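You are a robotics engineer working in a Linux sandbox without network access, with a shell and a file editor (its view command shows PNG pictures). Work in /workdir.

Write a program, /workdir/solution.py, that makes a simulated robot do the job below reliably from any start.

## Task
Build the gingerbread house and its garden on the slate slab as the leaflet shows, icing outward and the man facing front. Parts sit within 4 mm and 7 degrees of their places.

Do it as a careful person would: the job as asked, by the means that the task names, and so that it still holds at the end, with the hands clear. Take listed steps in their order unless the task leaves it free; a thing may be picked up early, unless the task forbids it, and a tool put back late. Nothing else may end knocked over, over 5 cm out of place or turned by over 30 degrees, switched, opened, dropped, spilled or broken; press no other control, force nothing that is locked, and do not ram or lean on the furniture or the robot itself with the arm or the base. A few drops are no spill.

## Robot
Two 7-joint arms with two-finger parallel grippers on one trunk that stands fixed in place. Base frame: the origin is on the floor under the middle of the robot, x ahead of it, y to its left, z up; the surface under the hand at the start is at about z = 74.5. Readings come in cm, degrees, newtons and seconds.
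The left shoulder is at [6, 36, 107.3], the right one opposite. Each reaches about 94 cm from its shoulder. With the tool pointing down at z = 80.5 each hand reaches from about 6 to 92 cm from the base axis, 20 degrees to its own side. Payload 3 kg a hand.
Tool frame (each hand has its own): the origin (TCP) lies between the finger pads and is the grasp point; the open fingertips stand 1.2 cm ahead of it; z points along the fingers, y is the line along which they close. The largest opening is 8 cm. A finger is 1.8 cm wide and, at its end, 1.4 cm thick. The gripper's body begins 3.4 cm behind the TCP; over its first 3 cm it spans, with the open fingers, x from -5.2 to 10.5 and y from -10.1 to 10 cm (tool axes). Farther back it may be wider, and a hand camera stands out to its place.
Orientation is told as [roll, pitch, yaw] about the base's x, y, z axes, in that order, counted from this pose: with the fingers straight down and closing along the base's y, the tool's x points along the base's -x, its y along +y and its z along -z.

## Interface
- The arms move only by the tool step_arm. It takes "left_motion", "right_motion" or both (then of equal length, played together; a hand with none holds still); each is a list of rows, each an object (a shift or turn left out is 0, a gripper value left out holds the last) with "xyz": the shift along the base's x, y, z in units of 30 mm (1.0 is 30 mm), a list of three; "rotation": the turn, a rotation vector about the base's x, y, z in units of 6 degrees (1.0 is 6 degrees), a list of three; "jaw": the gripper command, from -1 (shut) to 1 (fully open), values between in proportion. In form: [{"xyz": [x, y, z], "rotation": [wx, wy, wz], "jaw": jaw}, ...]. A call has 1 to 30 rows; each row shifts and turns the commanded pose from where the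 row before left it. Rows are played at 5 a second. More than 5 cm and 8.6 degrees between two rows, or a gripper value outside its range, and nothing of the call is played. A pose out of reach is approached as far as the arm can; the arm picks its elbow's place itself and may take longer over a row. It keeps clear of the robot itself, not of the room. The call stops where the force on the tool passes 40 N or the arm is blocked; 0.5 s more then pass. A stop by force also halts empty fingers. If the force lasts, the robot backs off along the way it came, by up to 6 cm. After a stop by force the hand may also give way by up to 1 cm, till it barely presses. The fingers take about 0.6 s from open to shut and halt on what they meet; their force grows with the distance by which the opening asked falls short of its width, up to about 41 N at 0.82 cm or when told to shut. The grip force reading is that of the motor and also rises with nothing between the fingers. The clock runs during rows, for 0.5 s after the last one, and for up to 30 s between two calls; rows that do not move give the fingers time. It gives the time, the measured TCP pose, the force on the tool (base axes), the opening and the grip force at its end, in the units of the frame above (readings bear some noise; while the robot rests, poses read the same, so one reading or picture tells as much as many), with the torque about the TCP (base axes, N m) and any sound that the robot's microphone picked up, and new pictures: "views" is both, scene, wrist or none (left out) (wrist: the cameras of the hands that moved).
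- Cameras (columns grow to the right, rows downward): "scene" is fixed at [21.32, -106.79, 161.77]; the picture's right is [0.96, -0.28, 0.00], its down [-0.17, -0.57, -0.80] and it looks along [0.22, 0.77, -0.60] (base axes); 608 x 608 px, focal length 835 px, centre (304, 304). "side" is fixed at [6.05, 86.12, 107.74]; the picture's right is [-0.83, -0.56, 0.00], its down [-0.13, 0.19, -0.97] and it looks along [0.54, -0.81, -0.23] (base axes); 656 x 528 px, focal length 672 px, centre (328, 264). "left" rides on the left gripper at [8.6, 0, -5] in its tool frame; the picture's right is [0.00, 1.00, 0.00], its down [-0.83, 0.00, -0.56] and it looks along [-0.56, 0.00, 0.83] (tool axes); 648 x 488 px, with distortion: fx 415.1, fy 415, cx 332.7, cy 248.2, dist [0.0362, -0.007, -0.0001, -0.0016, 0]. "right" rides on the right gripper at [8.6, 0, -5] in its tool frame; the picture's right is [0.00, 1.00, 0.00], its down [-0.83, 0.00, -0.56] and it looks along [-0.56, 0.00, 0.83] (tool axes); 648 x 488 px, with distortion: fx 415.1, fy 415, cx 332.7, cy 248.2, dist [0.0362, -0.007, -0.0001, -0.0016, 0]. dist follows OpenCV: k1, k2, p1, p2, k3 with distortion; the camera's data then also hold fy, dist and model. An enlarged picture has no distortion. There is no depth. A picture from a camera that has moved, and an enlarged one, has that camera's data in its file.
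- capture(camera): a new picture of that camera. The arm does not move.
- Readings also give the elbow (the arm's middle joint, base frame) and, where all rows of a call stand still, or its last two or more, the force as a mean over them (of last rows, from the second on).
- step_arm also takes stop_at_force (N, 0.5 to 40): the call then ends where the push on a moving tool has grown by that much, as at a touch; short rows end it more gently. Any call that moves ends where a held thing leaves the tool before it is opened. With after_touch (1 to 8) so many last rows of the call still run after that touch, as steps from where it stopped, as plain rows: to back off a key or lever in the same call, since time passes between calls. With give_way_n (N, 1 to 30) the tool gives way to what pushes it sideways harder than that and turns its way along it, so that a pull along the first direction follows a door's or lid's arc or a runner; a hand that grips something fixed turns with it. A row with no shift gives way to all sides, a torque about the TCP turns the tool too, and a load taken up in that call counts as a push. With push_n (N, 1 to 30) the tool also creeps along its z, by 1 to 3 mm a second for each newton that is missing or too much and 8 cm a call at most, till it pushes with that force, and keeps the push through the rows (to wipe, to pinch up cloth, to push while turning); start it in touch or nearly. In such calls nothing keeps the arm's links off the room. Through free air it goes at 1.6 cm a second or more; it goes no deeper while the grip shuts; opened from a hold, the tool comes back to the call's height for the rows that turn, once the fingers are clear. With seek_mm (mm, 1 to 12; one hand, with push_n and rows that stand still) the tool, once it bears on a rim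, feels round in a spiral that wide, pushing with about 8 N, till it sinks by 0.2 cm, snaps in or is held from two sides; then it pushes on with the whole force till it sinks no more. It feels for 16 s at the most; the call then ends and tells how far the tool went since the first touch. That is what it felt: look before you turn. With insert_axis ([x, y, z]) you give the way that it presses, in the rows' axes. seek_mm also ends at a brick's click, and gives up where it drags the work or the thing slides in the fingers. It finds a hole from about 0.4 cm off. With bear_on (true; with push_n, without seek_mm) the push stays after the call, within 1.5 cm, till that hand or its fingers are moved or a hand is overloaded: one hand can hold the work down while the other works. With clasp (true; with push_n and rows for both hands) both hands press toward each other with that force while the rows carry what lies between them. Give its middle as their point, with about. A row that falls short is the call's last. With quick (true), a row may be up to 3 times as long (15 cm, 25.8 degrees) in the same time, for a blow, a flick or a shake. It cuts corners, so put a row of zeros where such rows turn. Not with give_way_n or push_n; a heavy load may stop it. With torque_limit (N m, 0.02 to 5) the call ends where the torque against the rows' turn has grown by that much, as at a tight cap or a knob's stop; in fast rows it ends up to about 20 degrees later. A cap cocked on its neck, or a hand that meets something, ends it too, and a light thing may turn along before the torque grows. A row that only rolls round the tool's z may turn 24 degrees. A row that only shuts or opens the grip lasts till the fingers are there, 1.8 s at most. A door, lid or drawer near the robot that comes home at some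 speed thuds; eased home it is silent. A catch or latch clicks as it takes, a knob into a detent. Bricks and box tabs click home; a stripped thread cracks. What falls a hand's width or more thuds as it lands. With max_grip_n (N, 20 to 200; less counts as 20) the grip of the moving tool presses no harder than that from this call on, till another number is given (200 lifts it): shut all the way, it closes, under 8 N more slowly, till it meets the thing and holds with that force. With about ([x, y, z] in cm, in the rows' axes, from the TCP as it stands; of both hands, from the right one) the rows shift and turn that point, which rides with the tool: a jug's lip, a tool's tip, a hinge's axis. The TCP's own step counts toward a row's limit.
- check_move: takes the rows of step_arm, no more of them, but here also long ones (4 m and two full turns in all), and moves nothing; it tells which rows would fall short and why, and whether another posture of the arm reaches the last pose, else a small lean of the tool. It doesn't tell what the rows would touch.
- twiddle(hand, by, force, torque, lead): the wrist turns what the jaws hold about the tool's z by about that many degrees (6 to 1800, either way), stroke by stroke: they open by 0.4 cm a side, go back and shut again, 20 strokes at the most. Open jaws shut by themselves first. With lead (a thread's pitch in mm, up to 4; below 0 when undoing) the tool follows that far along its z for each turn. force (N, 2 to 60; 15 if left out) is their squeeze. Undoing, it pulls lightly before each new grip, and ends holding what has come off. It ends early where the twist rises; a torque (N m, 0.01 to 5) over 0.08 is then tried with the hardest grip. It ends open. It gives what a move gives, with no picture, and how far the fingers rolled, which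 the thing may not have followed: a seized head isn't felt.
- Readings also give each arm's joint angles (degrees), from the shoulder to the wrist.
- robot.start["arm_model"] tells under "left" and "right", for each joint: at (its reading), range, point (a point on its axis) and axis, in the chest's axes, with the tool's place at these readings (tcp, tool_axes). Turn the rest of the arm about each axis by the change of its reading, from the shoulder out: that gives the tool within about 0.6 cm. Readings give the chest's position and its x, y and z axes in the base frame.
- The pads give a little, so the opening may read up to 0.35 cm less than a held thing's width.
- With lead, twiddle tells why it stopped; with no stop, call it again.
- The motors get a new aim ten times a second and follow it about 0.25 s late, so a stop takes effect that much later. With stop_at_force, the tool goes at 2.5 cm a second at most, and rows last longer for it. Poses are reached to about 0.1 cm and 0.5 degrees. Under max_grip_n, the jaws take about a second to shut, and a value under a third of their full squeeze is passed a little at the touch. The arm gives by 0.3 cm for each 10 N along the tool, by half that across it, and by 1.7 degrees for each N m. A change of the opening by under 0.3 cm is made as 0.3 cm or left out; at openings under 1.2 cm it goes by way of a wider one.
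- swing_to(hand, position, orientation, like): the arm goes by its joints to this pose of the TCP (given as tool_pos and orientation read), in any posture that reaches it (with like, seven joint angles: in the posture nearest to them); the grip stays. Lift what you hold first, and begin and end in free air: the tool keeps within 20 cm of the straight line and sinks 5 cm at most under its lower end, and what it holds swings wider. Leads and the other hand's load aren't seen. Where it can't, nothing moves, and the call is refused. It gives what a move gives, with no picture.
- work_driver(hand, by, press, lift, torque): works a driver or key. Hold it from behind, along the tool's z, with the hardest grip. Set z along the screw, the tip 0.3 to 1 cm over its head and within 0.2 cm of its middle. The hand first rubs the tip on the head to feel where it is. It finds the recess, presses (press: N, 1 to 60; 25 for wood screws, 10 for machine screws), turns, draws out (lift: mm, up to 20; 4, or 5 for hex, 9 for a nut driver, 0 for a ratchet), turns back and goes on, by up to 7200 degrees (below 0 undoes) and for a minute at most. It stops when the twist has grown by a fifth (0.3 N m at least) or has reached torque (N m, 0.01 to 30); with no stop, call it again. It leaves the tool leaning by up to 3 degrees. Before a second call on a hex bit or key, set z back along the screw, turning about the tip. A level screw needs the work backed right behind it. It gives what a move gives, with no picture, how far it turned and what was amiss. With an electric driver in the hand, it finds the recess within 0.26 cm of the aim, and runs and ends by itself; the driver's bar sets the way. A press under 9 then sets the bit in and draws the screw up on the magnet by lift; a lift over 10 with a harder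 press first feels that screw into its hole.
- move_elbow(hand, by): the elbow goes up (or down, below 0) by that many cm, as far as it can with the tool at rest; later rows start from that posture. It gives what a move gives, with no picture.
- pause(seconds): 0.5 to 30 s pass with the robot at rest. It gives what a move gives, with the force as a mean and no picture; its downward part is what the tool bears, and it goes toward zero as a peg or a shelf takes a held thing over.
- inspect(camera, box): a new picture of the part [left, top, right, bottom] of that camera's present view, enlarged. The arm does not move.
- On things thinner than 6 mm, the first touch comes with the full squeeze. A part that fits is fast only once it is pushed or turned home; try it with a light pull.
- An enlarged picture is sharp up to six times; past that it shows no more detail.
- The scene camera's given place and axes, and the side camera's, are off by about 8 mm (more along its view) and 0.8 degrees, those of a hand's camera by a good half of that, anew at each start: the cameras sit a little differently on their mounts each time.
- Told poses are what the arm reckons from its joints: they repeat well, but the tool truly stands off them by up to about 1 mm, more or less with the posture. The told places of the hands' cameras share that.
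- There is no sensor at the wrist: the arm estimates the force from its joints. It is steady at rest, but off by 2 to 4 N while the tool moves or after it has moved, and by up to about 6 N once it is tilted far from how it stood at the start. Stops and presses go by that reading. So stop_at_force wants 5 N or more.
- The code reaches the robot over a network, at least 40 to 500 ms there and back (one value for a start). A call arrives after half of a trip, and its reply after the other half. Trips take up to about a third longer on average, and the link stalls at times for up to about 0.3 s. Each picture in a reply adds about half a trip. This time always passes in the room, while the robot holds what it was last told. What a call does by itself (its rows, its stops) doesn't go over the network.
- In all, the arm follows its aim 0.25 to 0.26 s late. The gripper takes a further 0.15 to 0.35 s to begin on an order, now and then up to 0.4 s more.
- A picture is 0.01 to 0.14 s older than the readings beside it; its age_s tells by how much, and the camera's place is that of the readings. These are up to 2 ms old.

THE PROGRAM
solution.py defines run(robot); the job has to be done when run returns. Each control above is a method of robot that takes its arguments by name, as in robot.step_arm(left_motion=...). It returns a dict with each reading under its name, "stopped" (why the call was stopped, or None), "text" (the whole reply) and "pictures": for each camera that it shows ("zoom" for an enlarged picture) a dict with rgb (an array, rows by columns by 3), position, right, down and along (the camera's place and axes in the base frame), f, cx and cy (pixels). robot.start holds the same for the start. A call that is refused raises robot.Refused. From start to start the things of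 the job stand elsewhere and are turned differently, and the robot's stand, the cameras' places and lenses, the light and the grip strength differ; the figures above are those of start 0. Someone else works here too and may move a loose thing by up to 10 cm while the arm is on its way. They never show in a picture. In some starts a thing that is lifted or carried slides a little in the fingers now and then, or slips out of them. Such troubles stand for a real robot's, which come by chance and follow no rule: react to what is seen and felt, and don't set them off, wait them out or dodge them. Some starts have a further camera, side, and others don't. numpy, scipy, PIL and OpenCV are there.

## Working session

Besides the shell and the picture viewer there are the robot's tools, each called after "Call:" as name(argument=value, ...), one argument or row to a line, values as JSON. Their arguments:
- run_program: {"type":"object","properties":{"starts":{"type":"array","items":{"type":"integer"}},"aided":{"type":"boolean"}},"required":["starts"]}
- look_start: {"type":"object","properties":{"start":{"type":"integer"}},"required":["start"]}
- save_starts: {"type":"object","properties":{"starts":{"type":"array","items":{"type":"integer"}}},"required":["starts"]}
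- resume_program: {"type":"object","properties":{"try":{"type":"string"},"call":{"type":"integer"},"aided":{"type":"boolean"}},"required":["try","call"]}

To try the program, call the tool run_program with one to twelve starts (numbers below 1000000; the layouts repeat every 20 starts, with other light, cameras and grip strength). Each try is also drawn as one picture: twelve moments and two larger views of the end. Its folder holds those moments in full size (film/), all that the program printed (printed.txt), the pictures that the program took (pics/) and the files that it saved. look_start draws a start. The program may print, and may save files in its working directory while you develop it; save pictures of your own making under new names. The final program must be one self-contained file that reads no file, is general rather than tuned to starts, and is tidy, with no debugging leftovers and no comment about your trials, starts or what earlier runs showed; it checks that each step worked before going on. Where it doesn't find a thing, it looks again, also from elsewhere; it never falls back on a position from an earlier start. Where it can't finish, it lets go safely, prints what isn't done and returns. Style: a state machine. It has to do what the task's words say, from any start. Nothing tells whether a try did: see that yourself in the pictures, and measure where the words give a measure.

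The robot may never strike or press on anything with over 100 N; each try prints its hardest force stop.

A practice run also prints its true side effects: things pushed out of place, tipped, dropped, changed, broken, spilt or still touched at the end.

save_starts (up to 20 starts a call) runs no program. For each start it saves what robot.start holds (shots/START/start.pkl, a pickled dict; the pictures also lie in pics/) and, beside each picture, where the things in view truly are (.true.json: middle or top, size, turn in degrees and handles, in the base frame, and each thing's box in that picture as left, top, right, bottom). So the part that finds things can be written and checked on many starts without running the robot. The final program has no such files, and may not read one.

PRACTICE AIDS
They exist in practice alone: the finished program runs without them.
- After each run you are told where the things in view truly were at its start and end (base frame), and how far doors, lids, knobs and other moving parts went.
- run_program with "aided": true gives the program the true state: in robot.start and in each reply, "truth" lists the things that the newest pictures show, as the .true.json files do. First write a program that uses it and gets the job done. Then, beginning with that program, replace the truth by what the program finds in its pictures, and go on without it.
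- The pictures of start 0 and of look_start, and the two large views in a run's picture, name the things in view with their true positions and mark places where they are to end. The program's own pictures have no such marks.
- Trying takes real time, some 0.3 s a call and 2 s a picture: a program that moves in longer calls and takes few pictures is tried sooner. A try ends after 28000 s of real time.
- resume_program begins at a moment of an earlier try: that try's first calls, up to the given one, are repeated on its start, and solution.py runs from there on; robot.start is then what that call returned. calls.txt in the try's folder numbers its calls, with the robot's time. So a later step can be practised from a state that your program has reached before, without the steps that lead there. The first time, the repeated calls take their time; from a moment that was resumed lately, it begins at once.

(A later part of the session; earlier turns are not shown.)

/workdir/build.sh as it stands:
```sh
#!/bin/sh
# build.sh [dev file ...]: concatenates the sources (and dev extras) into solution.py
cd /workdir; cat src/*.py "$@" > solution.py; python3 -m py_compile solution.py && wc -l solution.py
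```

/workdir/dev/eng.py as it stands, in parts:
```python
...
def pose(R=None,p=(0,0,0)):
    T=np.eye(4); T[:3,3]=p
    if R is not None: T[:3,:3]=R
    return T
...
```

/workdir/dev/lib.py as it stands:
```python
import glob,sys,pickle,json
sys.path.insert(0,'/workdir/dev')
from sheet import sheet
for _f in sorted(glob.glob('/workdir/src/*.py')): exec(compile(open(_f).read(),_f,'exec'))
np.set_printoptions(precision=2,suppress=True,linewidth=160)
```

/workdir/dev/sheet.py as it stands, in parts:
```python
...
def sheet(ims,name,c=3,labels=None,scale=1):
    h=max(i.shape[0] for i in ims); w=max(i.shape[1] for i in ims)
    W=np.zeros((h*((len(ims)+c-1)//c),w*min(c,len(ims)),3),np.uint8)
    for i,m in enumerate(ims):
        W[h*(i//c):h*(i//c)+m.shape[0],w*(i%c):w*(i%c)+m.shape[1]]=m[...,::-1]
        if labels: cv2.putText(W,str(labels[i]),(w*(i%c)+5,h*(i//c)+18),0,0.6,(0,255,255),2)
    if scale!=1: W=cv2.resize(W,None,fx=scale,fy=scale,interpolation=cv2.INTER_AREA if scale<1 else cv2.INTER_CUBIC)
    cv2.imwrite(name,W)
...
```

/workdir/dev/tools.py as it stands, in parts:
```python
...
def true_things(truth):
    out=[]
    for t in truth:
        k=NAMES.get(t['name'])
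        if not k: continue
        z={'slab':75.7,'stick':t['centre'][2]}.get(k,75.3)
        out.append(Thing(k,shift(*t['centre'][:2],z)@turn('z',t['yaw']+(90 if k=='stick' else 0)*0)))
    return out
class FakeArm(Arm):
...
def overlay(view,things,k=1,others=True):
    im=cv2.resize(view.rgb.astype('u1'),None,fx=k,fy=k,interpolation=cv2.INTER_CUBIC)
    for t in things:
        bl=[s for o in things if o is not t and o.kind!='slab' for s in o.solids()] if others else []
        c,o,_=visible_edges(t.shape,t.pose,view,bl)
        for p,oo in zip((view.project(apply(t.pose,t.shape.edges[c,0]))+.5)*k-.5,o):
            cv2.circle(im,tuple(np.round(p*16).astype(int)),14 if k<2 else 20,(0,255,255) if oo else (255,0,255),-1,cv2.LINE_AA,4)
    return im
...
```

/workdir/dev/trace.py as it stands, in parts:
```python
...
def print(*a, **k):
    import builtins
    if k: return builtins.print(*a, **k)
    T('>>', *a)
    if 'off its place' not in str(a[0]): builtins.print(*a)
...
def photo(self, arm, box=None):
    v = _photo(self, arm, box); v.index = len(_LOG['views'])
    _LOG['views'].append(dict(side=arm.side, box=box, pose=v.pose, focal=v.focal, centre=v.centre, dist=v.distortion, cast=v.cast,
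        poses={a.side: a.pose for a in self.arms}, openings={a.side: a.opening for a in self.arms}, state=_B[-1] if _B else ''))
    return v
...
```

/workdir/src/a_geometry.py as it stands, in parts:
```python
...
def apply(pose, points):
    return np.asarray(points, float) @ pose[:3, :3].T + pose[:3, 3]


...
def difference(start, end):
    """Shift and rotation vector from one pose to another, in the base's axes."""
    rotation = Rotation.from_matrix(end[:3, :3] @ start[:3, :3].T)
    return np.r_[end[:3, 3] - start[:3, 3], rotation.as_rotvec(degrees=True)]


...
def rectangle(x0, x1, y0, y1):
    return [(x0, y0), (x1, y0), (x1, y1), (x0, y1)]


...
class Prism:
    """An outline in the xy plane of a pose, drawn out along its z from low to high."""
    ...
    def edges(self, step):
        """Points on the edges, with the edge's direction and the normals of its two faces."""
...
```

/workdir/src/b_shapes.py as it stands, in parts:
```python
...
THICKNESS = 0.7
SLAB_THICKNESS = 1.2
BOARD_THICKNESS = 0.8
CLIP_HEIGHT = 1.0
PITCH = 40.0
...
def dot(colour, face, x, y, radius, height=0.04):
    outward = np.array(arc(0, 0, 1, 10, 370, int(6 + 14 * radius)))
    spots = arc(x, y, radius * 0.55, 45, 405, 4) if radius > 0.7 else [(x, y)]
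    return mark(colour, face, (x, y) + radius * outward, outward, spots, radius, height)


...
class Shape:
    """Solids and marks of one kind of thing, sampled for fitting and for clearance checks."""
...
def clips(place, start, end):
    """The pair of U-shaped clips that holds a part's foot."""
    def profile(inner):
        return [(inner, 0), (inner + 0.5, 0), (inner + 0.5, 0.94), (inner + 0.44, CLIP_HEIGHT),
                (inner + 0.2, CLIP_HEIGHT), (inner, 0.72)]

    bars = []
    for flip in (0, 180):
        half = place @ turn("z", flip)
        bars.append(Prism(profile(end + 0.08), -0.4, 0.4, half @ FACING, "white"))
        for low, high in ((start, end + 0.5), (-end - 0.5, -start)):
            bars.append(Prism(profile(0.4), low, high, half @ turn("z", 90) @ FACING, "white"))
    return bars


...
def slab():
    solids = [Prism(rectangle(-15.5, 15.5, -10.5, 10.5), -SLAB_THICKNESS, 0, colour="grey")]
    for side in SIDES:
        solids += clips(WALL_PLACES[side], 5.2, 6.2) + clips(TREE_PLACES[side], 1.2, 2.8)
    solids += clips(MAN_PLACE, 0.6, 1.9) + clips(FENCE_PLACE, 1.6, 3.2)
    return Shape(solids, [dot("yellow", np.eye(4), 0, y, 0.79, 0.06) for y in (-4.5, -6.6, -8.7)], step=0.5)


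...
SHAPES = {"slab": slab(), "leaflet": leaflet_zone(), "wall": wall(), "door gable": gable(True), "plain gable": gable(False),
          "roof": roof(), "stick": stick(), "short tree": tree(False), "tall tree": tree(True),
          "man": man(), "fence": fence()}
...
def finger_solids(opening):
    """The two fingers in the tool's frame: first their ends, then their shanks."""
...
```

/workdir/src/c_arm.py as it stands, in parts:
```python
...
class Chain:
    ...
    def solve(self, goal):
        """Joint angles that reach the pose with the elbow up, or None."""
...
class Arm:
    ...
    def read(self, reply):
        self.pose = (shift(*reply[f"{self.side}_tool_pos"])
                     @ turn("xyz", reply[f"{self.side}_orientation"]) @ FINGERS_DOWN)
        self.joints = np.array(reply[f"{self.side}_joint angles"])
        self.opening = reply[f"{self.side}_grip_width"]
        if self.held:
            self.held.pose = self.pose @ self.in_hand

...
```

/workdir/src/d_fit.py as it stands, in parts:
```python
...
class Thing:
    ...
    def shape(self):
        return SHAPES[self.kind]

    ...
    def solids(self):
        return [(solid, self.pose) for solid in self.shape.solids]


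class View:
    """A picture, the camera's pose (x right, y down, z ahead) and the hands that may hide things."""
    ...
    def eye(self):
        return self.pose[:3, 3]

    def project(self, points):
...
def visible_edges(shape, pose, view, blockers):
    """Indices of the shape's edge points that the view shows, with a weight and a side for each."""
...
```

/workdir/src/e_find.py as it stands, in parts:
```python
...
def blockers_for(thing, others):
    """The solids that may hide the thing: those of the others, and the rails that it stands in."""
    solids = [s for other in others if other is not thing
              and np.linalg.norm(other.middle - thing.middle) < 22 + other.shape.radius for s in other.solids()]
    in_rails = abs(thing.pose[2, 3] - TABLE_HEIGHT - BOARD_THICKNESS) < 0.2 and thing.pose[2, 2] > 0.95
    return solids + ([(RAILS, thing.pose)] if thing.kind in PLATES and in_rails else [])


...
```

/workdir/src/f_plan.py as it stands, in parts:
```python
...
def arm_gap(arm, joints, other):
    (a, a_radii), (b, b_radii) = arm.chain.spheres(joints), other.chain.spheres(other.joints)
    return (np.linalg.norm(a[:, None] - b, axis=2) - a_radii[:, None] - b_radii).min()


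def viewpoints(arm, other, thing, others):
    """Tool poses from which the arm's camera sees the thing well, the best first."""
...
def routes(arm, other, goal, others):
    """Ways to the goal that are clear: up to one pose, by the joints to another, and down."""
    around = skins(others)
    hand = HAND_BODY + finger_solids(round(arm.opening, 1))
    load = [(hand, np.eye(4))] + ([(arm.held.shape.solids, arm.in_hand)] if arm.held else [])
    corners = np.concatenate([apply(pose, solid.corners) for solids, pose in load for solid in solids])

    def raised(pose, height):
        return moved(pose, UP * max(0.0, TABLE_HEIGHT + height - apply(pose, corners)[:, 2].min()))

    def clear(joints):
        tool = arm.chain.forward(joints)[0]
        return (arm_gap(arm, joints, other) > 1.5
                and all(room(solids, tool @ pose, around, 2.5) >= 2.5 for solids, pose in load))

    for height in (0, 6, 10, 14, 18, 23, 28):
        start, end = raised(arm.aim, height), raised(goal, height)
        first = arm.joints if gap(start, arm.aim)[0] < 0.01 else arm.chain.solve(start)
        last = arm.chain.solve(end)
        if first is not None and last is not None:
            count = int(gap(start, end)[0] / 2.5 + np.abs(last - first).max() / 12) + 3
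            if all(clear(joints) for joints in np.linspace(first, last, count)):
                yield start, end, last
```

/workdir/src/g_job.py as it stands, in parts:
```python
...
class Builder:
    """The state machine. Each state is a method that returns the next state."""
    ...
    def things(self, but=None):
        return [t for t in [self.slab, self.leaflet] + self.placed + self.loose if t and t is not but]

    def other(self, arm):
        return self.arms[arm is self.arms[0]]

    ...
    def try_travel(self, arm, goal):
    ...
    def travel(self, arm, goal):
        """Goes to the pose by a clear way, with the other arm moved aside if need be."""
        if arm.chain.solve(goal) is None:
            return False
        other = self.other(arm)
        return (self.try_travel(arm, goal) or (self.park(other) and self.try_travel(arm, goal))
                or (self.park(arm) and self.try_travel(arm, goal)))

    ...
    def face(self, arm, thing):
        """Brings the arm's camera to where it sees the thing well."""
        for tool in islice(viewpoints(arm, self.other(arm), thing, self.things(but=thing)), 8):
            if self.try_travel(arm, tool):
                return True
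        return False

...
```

```bash
cd /workdir; cat >> dev/tools.py <<'E'
class Try:
    def __init__(s,name):
        s.dir=glob.glob(f'/workdir/runs/{name}*')[0]; s.log=pickle.load(open(s.dir+'/log.pkl','rb'))
        s.files=[f for f in sorted(glob.glob(s.dir+'/pics/*.png'),key=lambda f:int(f.split('/')[-1].split('_')[0])) if not f.split('/')[-1].startswith('000_')]
        s.files=s.files[len(s.files)-len(s.log['views']):]
    def view(s,i,pose=None):
        d=s.log['views'][i]; rgb=cv2.imread(s.files[i])[...,::-1]
        pic=dict(rgb=rgb,f=d['focal'][0],fy=d['focal'][1],cx=d['centre'][0]+.5,cy=d['centre'][1]+.5,dist=d['dist'])
        o='left' if d['side']=='right' else 'right'
        hands=[(x,d['poses'][d['side']]) for x in finger_solids(round(d['openings'][d['side']],2))]+FakeArm(d['poses'][o],d['openings'][o]).solids()
        v=View(pic,d['pose'] if pose is None else pose,hands,d['cast']); v.index=i; return v
    def fit(s,n):
        f=s.log['fits'][n]; return f,[s.view(i,p) for i,p in f['views']],[Thing(k,p) for k,p in f['others']]
    def show(s,n,k=1):
        f,V,O=s.fit(n); T=[Thing(f['kind'],f['result'])] if 'kind' in f else [Thing(*x) for x in f['found']]
        ims=[]
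        for v in V:
            im=cv2.resize(v.rgb.astype('u1'),None,fx=k,fy=k,interpolation=cv2.INTER_CUBIC)
            for t in T:
                c,o,_=visible_edges(t.shape,t.pose,v,blockers_for(t,O))
                for p,oo in zip((v.project(apply(t.pose,t.shape.edges[c,0]))+.5)*k-.5,o):
                    cv2.circle(im,tuple(np.round(p*16).astype(int)),16,(0,255,255) if oo else (255,0,255),-1,cv2.LINE_AA,4)
            ims.append(im)
        return ims
    def builder(s,i,n):
        st=pickle.load(open(f"/workdir/shots/{int(s.dir.split('start')[-1].split('_')[0])%20}/start.pkl",'rb'))
        class R: start=st
        B=Builder(R); d=s.log['views'][i]
        for a in B.arms: a.pose=a.aim=d['poses'][a.side]; a.opening=d['openings'][a.side]; a.joints=d['joints'][a.side] if 'joints' in d else a.chain.solve(a.pose)
        f,V,O=s.fit(n); O+=[Thing(f['kind'],f['result'])]
        B.slab=[t for t in O if t.kind=='slab'][0]; B.leaflet=[t for t in O if t.kind=='leaflet'][0]; B.loose=[t for t in O if t.kind not in('slab','leaflet')]
        return B
E
cat > dev/show.py <<'E'
from tools import *
# show.py RUN cols scale f12 v13 ...
R=Try(sys.argv[1]); ims=[];lab=[]
for a in sys.argv[4:]:
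    x=R.show(int(a[1:])) if a[0]=='f' else [R.view(int(a[1:])).rgb.astype('u1')]
    ims+=x; lab+=[a]*len(x)
sheet(ims,'/tmp/s.png',int(sys.argv[2]),lab,float(sys.argv[3]))
E
sed -i "s/state=_B\[-1\] if _B else ''/joints={a.side: a.joints for a in self.arms}, state=_B[-1] if _B else ''/" dev/trace.py
cat > /tmp/a.py <<'E'
from tools import *
R=Try('008_start0'); B=R.builder(24,21); L,Rt=B.arms
print(L.pose[:3,3],L.joints,Rt.pose[:3,3],Rt.joints,arm_gap(L,L.joints,Rt))
g=[t for t in B.loose if t.kind=='door gable'][0]
for tool in islice(viewpoints(L,Rt,g,B.things(but=g)),8):
    q=L.chain.solve(tool); print(tool[:3,3],q,len(list(routes(L,Rt,tool,B.things()))),min(arm_gap(L,j,Rt) for j in np.linspace(L.joints,q,10)))
E
export PYTHONPATH=dev:$PYTHONPATH; python3 /tmp/a.py; python3 dev/show.py 008_start0 3 1 f12 f16 f19 v17
```

```text
[45.86 -0.95 85.27] [ 42.44  18.31   0.   133.45 -32.36  21.29  77.55] [ 40.51 -10.96  96.2 ] [ 41.7  -15.43   0.   160.85  62.64  10.74 -77.98] -0.5993443081863354
[45.52 29.23 96.27] [ 10.1  -20.05   0.   162.27 -18.7   25.2   46.19] 0 -0.5993443081863354
[42.12 27.99 92.69] [  7.04 -18.54   0.   167.44 -77.09  13.81 100.41] 0 -0.5993443081863354
[39.25 18.69 96.07] [ 35.91 -21.01   0.   161.15 -47.48  42.32 112.58] 0 -0.5993443081863354
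[44.81 33.27 96.27] [  3.95 -23.06   0.   166.27  -2.99  21.05   6.6 ] 0 -0.5993443081863354
[ 39.76  27.13 101.42] [ 17.47 -38.65   0.   167.1  -14.95  39.87  48.  ] 0 -0.5993443081863354
[45.52 37.31 96.27] [ -1.96 -21.43   0.   164.08  14.9   23.35 -34.92] 0 -0.5993443081863354
[47.57 25.68 96.27] [ 16.1  -13.54   0.   154.   -24.51  33.    76.  ] 0 -0.5993443081863354
[ 42.88  21.74 101.42] [ 25.4  -25.34   0.   155.59 -20.52  44.91  79.41] 0 -0.5993443081863354
```

View /tmp/s.png

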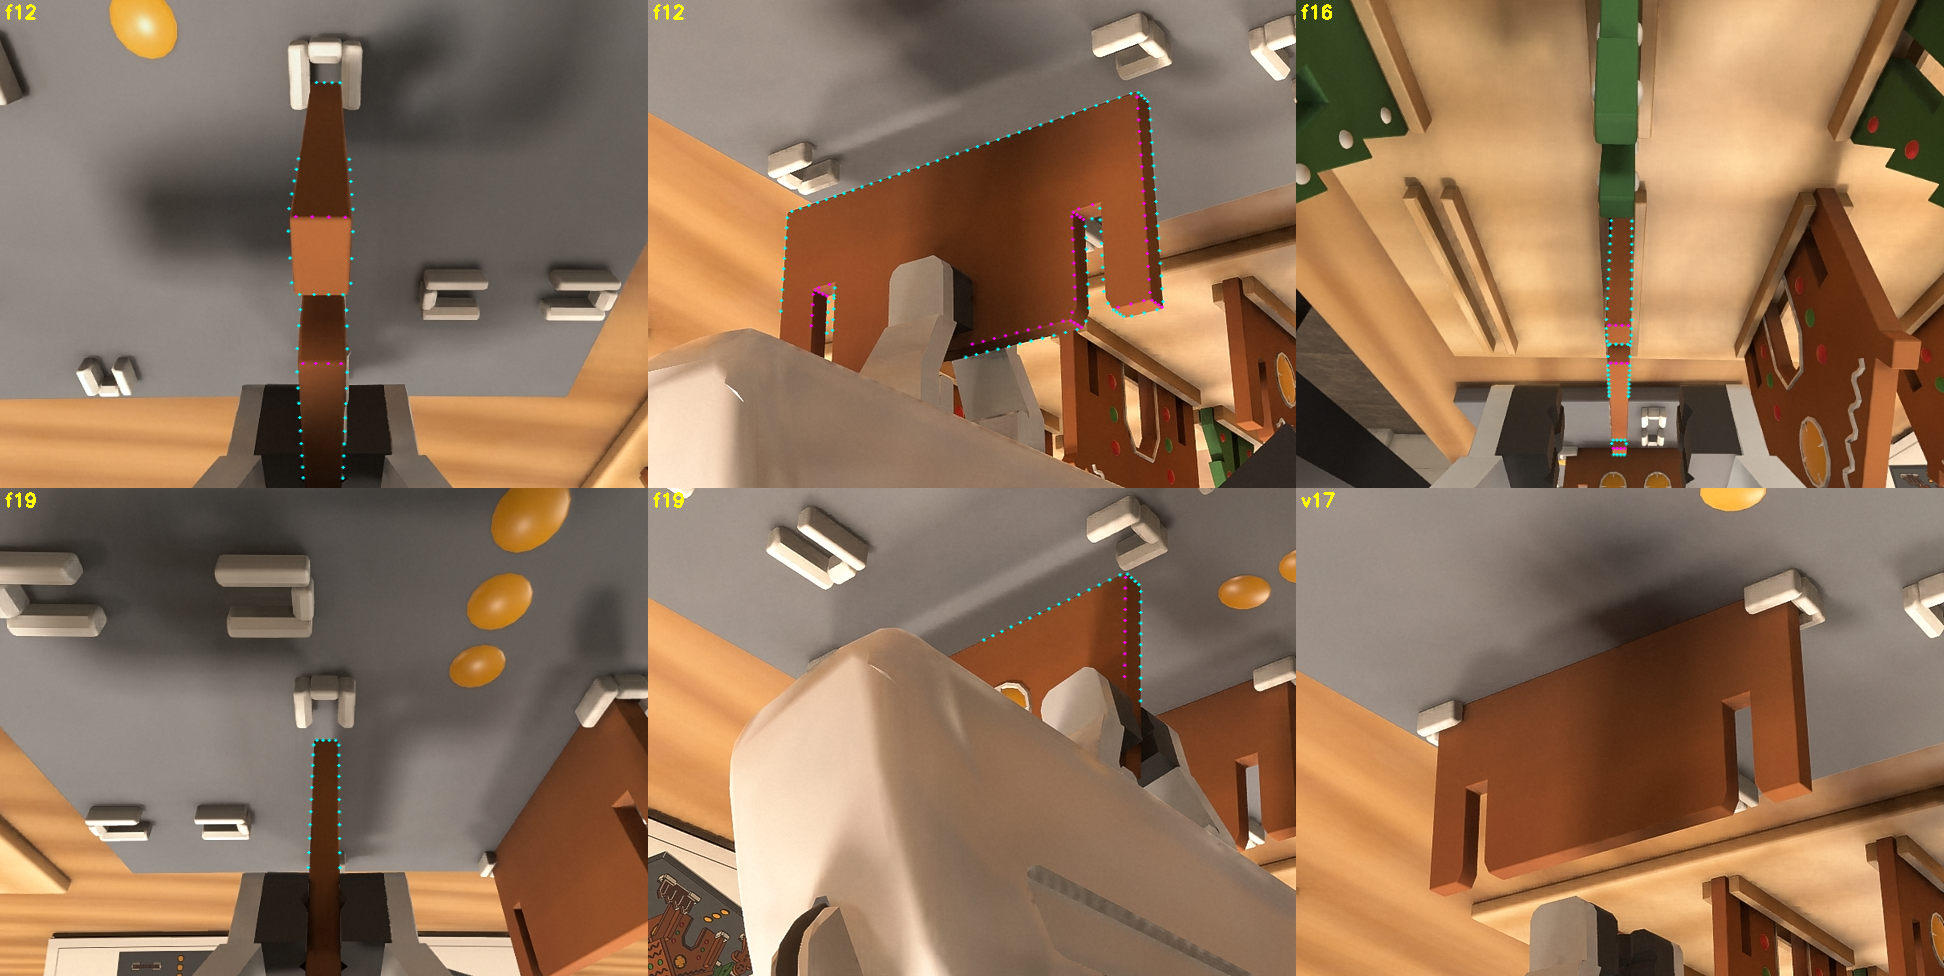

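```bash
cd /workdir; cat > /tmp/a.py <<'E'
from tools import *
R=Try('008_start0')
S=SHAPES['slab']
clipsS=Shape(S.solids[1:],step=.25)
top=Shape([Prism(rectangle(-15.5,15.5,-10.5,10.5),-.01,0,colour='grey')],[dot("yellow", np.eye(4), 0, y, 0.79, 0.0) for y in (-4.5, -6.6, -8.7)],step=.25)
P=R.log['fits'][10]['pose']
for i in (1,2,3,4,5,6,13,14,20,21):
    v=R.view(i); O=[] if i<10 else [s for k,p in R.log['fits'][12 if i<18 else 19]['others'] if k!='slab' for s in Thing(k,p).solids()]+Thing('wall',R.log['fits'][12 if i<18 else 19]['result']).solids()
    a=fit(clipsS,P,[v],[.6,.6,.6,.8,.8,1] if i<10 else [.2,.2,.2,.3,.3,.3],O); b=fit(top,a.pose,[v],[.05,.05,.3,.05,.05,.05],O)
    print(i,difference(a.pose,b.pose),round(a.support,2),round(b.support,2))
v=R.view(13,R.log['fits'][12]['views'][0][1]); w=R.view(15,R.log['fits'][12]['views'][1][1]); x=R.view(20,R.log['fits'][19]['views'][0][1]); y=R.view(22,R.log['fits'][19]['views'][1][1])
sheet([overlay(x,[Thing('slab',P)],2.5)[100:700,0:1000],overlay(y,[Thing('slab',P)],2.5)[0:600,200:1400]],'/tmp/s.png',1)
E
export PYTHONPATH=dev:$PYTHONPATH; python3 /tmp/a.py
```

```text
1 [ 0.02 -0.07  0.01 -0.04 -0.   -0.01] 0.52 0.55
2 [ 0.06  0.02 -0.09  0.01  0.12 -0.  ] 0.48 0.54
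3 [ 0.01 -0.02  0.02 -0.02 -0.   -0.06] 0.6 0.55
4 [ 0.01 -0.11  0.12  0.09  0.08 -0.02] 0.55 0.49
5 [ 0.06  0.01 -0.05 -0.    0.1  -0.  ] 0.49 0.57
6 [ 0.09 -0.19 -0.35 -0.07 -0.01  0.03] 0.58 0.4
13 [-0.02 -0.02  0.12 -0.01  0.01  0.03] 0.55 0.7
14 [ 0.02  0.03  0.1   0.02  0.08 -0.07] 0.51 0.53
20 [ 0.02  0.03  0.13  0.    0.02 -0.01] 0.54 0.72
21 [ 0.03 -0.01  0.1   0.03  0.09 -0.09] 0.5 0.53
```

View /tmp/s.png

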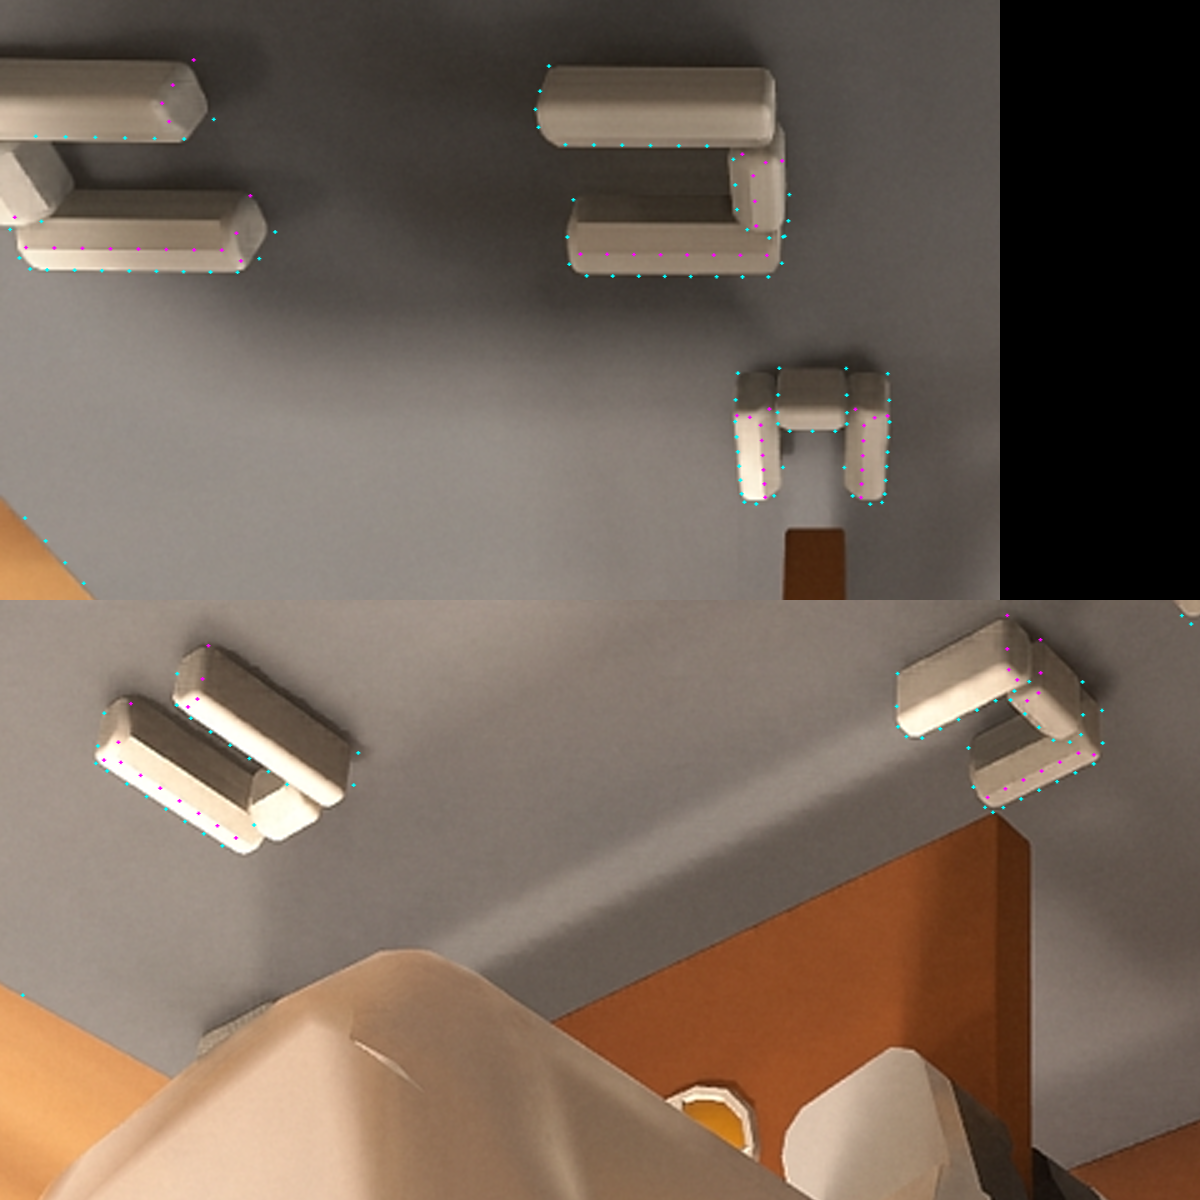

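```bash
cd /workdir; python3 - <<'E'
s=open('src/b_shapes.py').read()
s=s.replace("SLAB_THICKNESS = 1.2","SLAB_THICKNESS = 1.4").replace("CLIP_HEIGHT = 1.0","CLIP_HEIGHT = 0.8")
s=s.replace('''(inner + 0.5, 0.94), (inner + 0.44, CLIP_HEIGHT),
                (inner + 0.2, CLIP_HEIGHT), (inner, 0.72)]''','''(inner + 0.5, 0.71), (inner + 0.42, CLIP_HEIGHT),
                (inner + 0.22, CLIP_HEIGHT), (inner, 0.5)]''')
s=s.replace("for low, high in ((start, end + 0.5), (-end - 0.5, -start)):","for low, high in ((start + 0.03, end + 0.48), (-end - 0.48, -start - 0.03)):")
s=s.replace("for y in (-4.5, -6.6, -8.7)], step=0.5)","for y in (-4.5, -6.6, -8.7)], step=0.4)").replace("0, y, 0.79, 0.06)","0, y, 0.79, 0.03)")
open('src/b_shapes.py','w').write(s)
s=open('src/f_plan.py').read()
s=s.replace('''        return (arm_gap(arm, joints, other) > 1.5
''','''        return (arm_gap(arm, joints, other) > least_gap
''').replace('''    for height in (0, 6, 10, 14, 18, 23, 28):
''','''    least_gap = min(1.5, arm_gap(arm, arm.joints, other) - 0.5)
    final = arm.chain.solve(goal)
    if final is None or arm_gap(arm, final, other) < 3:
        return
    for height in (0, 6, 10, 14, 18, 23, 28):
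''')
open('src/f_plan.py','w').write(s)
s=open('src/g_job.py').read()
s=s.replace('''        for tool in islice(viewpoints(arm, self.other(arm), thing, self.things(but=thing)), 8):
            if self.try_travel(arm, tool):
                return True
        return False''','''        other = self.other(arm)
        travel = self.try_travel if other.held else self.travel
        return any(travel(arm, tool) for tool in islice(viewpoints(arm, other, thing, self.things(but=thing)), 12))''')
open('src/g_job.py','w').write(s)
E
sed -i "s/{'slab':75.7/{'slab':75.9/" dev/tools.py
./build.sh dev/trace.py
```

```text
1514 solution.py
```

Call:
run_program(
  starts=[0,1],
)

```text
start 0: the program ran to its end; ended at 97 s after 44 calls; force stops 0; side effects: gb wall0 is still touched; picture: runs/009_start0/film.png
truly, at the start (base frame, cm): slate slab middle [49.8, 3.9, 75.6], turned -84.0 degrees; gingerbread wall middle [42.1, 32.5, 78.3], turned -86.0 degrees; gingerbread door gable middle [56.5, 33.4, 80.9], turned -86.0 degrees; short biscuit tree middle [41.3, 43.9, 78.3], turned -86.0 degrees; tall biscuit tree middle [55.8, 44.9, 79.3], turned -86.0 degrees; gingerbread roof middle [45.2, -22.4, 76.4], turned -87.0 degrees; gingerbread wall middle [49.0, 32.9, 78.3], turned -86.0 degrees; gingerbread plain gable middle [64.5, 33.9, 80.9], turned -86.0 degrees; short biscuit tree middle [48.3, 44.4, 78.3], turned -86.0 degrees; tall biscuit tree middle [63.8, 45.4, 79.3], turned -86.0 degrees; gingerbread roof middle [40.6, -38.4, 76.4], turned 147.0 degrees; gingerbread man middle [63.2, -21.9, 78.6], turned -87.0 degrees; chocolate biscuit fence middle [63.7, -31.9, 77.0], turned -87.0 degrees; candy stick middle [57.0, -27.3, 76.6],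 turned 4.0 degrees; first biscuit board middle [53.3, 37.2, 75.3], turned -86.0 degrees; gingerbread leaflet middle [85.9, 0.6, 87.8], turned -85.0 degrees
truly, at the end (base frame, cm): slate slab middle [49.8, 3.9, 75.6], turned -84.0 degrees; gingerbread wall middle [51.7, 8.6, 78.9], turned -174.0 degrees; gingerbread door gable middle [56.5, 33.4, 80.9], turned -86.0 degrees; short biscuit tree middle [41.3, 43.9, 78.3], turned -86.0 degrees; tall biscuit tree middle [55.8, 44.9, 79.3], turned -86.0 degrees; gingerbread roof middle [45.2, -22.4, 76.4], turned -87.0 degrees; gingerbread wall middle [49.0, 32.9, 78.3], turned -86.0 degrees; gingerbread plain gable middle [64.5, 33.9, 80.9], turned -86.0 degrees; short biscuit tree middle [48.3, 44.4, 78.3], turned -86.0 degrees; tall biscuit tree middle [63.8, 45.4, 79.3], turned -86.0 degrees; gingerbread roof middle [40.6, -38.4, 76.4], turned 147.0 degrees; gingerbread man middle [63.2, -21.9, 78.6], turned -87.0 degrees; chocolate biscuit fence middle [63.7, -31.9, 77.0], turned -87.0 degrees; candy stick middle [57.0, -27.3, 76.6], turned 4.0 degrees; first biscuit board middle [53.3, 37.2, 75.3], turned -86.0 degrees; second biscuit board middle [52.5, -28.5, 75.4], turned -87.0 degrees
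Trouble: the wall does not go in

start 1: the program ran to its end; ended at 271 s after 158 calls; force stops 0; side effects: none; picture: runs/009_start1/film.png
truly, at the start (base frame, cm): slate slab middle [56.6, -12.1, 75.6], turned -99.0 degrees; gingerbread wall middle [43.3, 15.8, 78.3], turned -90.0 degrees; gingerbread door gable middle [57.8, 15.8, 80.9], turned -90.0 degrees; short biscuit tree middle [43.3, 27.3, 78.3], turned -90.0 degrees; tall biscuit tree middle [57.8, 27.3, 79.3], turned -90.0 degrees; gingerbread roof middle [50.0, -37.0, 76.4], turned -90.0 degrees; gingerbread wall middle [50.3, 15.8, 78.3], turned -90.0 degrees; gingerbread plain gable middle [65.8, 15.8, 80.9], turned -90.0 degrees; short biscuit tree middle [50.3, 27.3, 78.3], turned -90.0 degrees; tall biscuit tree middle [65.8, 27.3, 79.3], turned -90.0 degrees; gingerbread roof middle [46.5, -53.1, 76.4], turned 77.0 degrees; gingerbread man middle [68.0, -37.5, 78.6], turned -90.0 degrees; chocolate biscuit fence middle [68.0, -47.5, 77.0], turned -90.0 degrees; candy stick middle [61.5, -42.5, 76.6], turned 1.0 degrees; second biscuit board middle [57.0, -43.5, 75.4], turned -90.0 degrees; first biscuit board middle [54.8, 19.8, 75.3], turned -90.0 degrees
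truly, at the end (base frame, cm): slate slab middle [56.6, -12.1, 75.6], turned -99.0 degrees; gingerbread wall middle [59.7, -8.0, 78.9], turned 171.0 degrees; gingerbread door gable middle [54.6, -11.8, 81.5], turned -99.0 degrees; short biscuit tree middle [43.2, 27.3, 78.3], turned -90.0 degrees; tall biscuit tree middle [57.7, 27.3, 79.3], turned -90.0 degrees; gingerbread roof middle [51.5, -44.2, 76.4], turned -87.0 degrees; gingerbread wall middle [58.3, -16.9, 78.9], turned -9.0 degrees; gingerbread plain gable middle [63.4, -13.2, 81.5], turned 81.0 degrees; short biscuit tree middle [50.2, 27.3, 78.3], turned -90.0 degrees; tall biscuit tree middle [65.7, 27.3, 79.3], turned -90.0 degrees; gingerbread roof middle [59.6, -9.0, 85.6], turned 81.0 degrees; gingerbread man middle [68.0, -37.5, 78.6], turned -90.0 degrees; chocolate biscuit fence middle [68.0, -47.5, 77.0], turned -90.0 degrees; candy stick middle [61.5, -42.5, 76.6], turned 0.0 degrees; second biscuit board middle [57.0, -43.5, 75.4], turned -90.0 degrees; first biscuit board middle [54.7, 19.8, 75.3], turned -90.0 degrees
Trouble: the fingers did not close on the roof
```

```bash
cd /workdir; for r in runs/009_*; do echo $r; grep -v -E "^(choose|insert|release|check|pick|aim)|slab v|closed" $r/trace.txt | cut -c1-150 | tail -n +6; done
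```

```text
runs/009_start0
locate [left wall] call 24 t 43.5 real 46
   fit#8 wall v[11] merit 0.75 [ 0.1   0.05  0.05  0.13 -0.55 -0.18]
   plan left [ 0.   -0.    5.05] w 0.7 tilt 0 0 drop 0.05 cost 1.5 3s
   fit#9 wall v[12] merit 0.71 [-0.11  0.01  0.04  0.11 -0.02 -0.03]
   fit#12 wall v[13, 15] merit 0.74 ('tool', array([-0.11,  0.02,  0.03, -0.43, -0.  ,  0.27]))
   STOP left stopped in row 8 (left hand): the force on the tool changed by as much as was asked; the commanded pose now lies on the row's line, as fa
   STOP left stopped in row 2 (left hand): the force on the tool changed by as much as was asked; the commanded pose now lies on the row's line, as fa
   STOP left stopped in row 5 (left hand): the force on the tool changed by as much as was asked; the commanded pose now lies on the row's line, as fa
>> Trouble: the wall does not go in
mounts [array([ 0.13,  0.06,  0.24, -0.2 ,  0.38, -0.03]), array([-0.12, -0.19, -0.66,  0.54,  0.32, -0.07])] slab [ 49.84   3.98  75.87   0.     0.  
runs/009_start1
locate [left wall] call 24 t 38.0 real 42
   fit#8 wall v[11] merit 0.67 [0.05 0.14 0.08 0.33 0.03 0.04]
   plan left [0.   0.   5.05] w 0.7 tilt 0 0 drop 0.05 cost 1.0 2s
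   fit#9 wall v[12] merit 0.75 [-0.08 -0.04  0.02 -0.04  0.04  0.2 ]
   fit#12 wall v[13, 15] merit 0.67 ('tool', array([ 0.05, -0.15,  0.11,  0.55, -0.25, -0.15]))
   fit#14 wall v[16, 17] merit 0.66 [ 0.08 -0.07  0.02 -0.1   0.23 -0.07]
>> left wall: 1.2 mm and 0.3 degrees off its place
locate [right wall] call 48 t 90.0 real 97
   fit#15 wall v[18] merit 0.65 [ 0.1  -0.12  0.01 -0.24  0.02 -0.34]
   plan left [-5.66  0.    5.04] w 0.7 tilt 15 15 drop 0.05 cost 3.3 3s
   fit#16 wall v[19] merit 0.60 [-0.12 -0.01  0.04 -0.11 -0.13  0.32]
   fit#19 wall v[20, 22] merit 0.61 ('tool', array([-0.15,  0.14,  0.13, -0.18,  0.63, -0.28]))
   fit#21 wall v[23, 24] merit 0.63 [-0.03 -0.06  0.02  0.03  0.06 -0.22]
>> right wall: 0.7 mm and 0.2 degrees off its place
locate [door gable] call 73 t 129.1 real 146
   fit#22 door gable v[25] merit 0.67 [ 0.06  0.03 -0.02 -0.06 -0.35 -0.15]
   plan left [0.   0.   9.85] w 0.7 tilt 0 0 drop 0.05 cost 1.1 2s
   fit#23 door gable v[26] merit 0.75 [-0.1  -0.08  0.   -0.01  0.34  0.04]
   fit#26 door gable v[27, 29] merit 0.61 ('tool', array([ 0.15,  0.1 ,  0.12, -0.41,  0.21, -0.18]))
   fit#28 door gable v[30, 31] merit 0.56 [ 0.03 -0.04 -0.02  0.05 -0.21 -0.3 ]
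>> door gable: 0.5 mm and 0.4 degrees off its place
locate [plain gable] call 98 t 170.6 real 197
   fit#29 plain gable v[32] merit 0.67 [ 0.07 -0.04 -0.1  -0.33  0.03 -0.35]
   plan left [ 0.74 -0.    9.24] w 0.7 tilt 15 15 drop 0.05 cost 1.7 4s
   fit#30 plain gable v[33] merit 0.76 [-0.08 -0.    0.03  0.23  0.1  -0.16]
   fit#33 plain gable v[34, 36] merit 0.72 ('tool', array([ 0.26,  0.19,  0.1 , -0.41,  0.45, -0.4 ]))
   fit#35 plain gable v[37, 38] merit 0.65 [-0.09 -0.09  0.    0.04 -0.15 -0.06]
>> plain gable: 1.5 mm and 0.2 degrees off its place
locate [left roof] call 124 t 214.7 real 255
   fit#36 roof v[39] merit 0.70 [ 0.02  0.03 -0.    0.1  -0.22 -0.03]
   plan right [ 0.22 -0.    2.32] w 1.7 tilt 15 25 drop 0.05 cost 1.8 1s
   fit#37 roof v[40] merit 0.71 [-0.01  0.    0.01  0.09  0.07 -0.03]
   fit#40 roof v[41, 43] merit 0.47 ('tool', array([-0.04, -0.01, -0.03, -0.02,  1.83,  0.34]))
   fit#42 roof v[44, 45] merit 0.52 [-0.08 -0.06  0.04 -0.18 -0.43  0.19]
>> left roof: 1.1 mm and 0.5 degrees off its place
locate [right roof] call 150 t 256.1 real 303
   fit#43 roof v[46] merit 0.78 [ 0.09  0.06 -0.17  0.28 -0.2   0.  ]
   plan right [-0.22  0.    2.32] w 1.7 tilt 15 25 drop 0.05 cost 1.8 2s
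   fit#44 roof v[47] merit 0.73 [ 0.01  0.   -0.03  0.09 -0.12 -0.17]
>> Trouble: the fingers did not close on the roof
mounts [array([-0.35,  0.21, -0.52, -0.03, -0.26, -0.08]), array([ 0.08, -0.35, -0.23, -0.49,  0.1 ,  0.15])] slab [ 56.63 -11.99  75.9   -0.    -0.  
```

```bash
cd /workdir && ls && cat build.sh && wc -l src/*.py dev/*.py
```

```text
__pycache__
build.sh
dev
pics
runs
shots
solution.py
src
start0
#!/bin/sh
# build.sh [dev file ...]: concatenates the sources (and dev extras) into solution.py
cd /workdir; cat src/*.py "$@" > solution.py; python3 -m py_compile solution.py && wc -l solution.py
  200 src/a_geometry.py
  230 src/b_shapes.py
  142 src/c_arm.py
  227 src/d_fit.py
  119 src/e_find.py
  202 src/f_plan.py
  315 src/g_job.py
   47 dev/base.py
   46 dev/eng.py
    5 dev/lib.py
    6 dev/logsheet.py
   17 dev/m1.py
   26 dev/m2.py
   39 dev/m3.py
   10 dev/m4.py
   23 dev/m5.py
   19 dev/m6.py
   14 dev/sheet.py
    7 dev/show.py
   39 dev/survey.py
   85 dev/tools.py
   79 dev/trace.py
 1897 total
```

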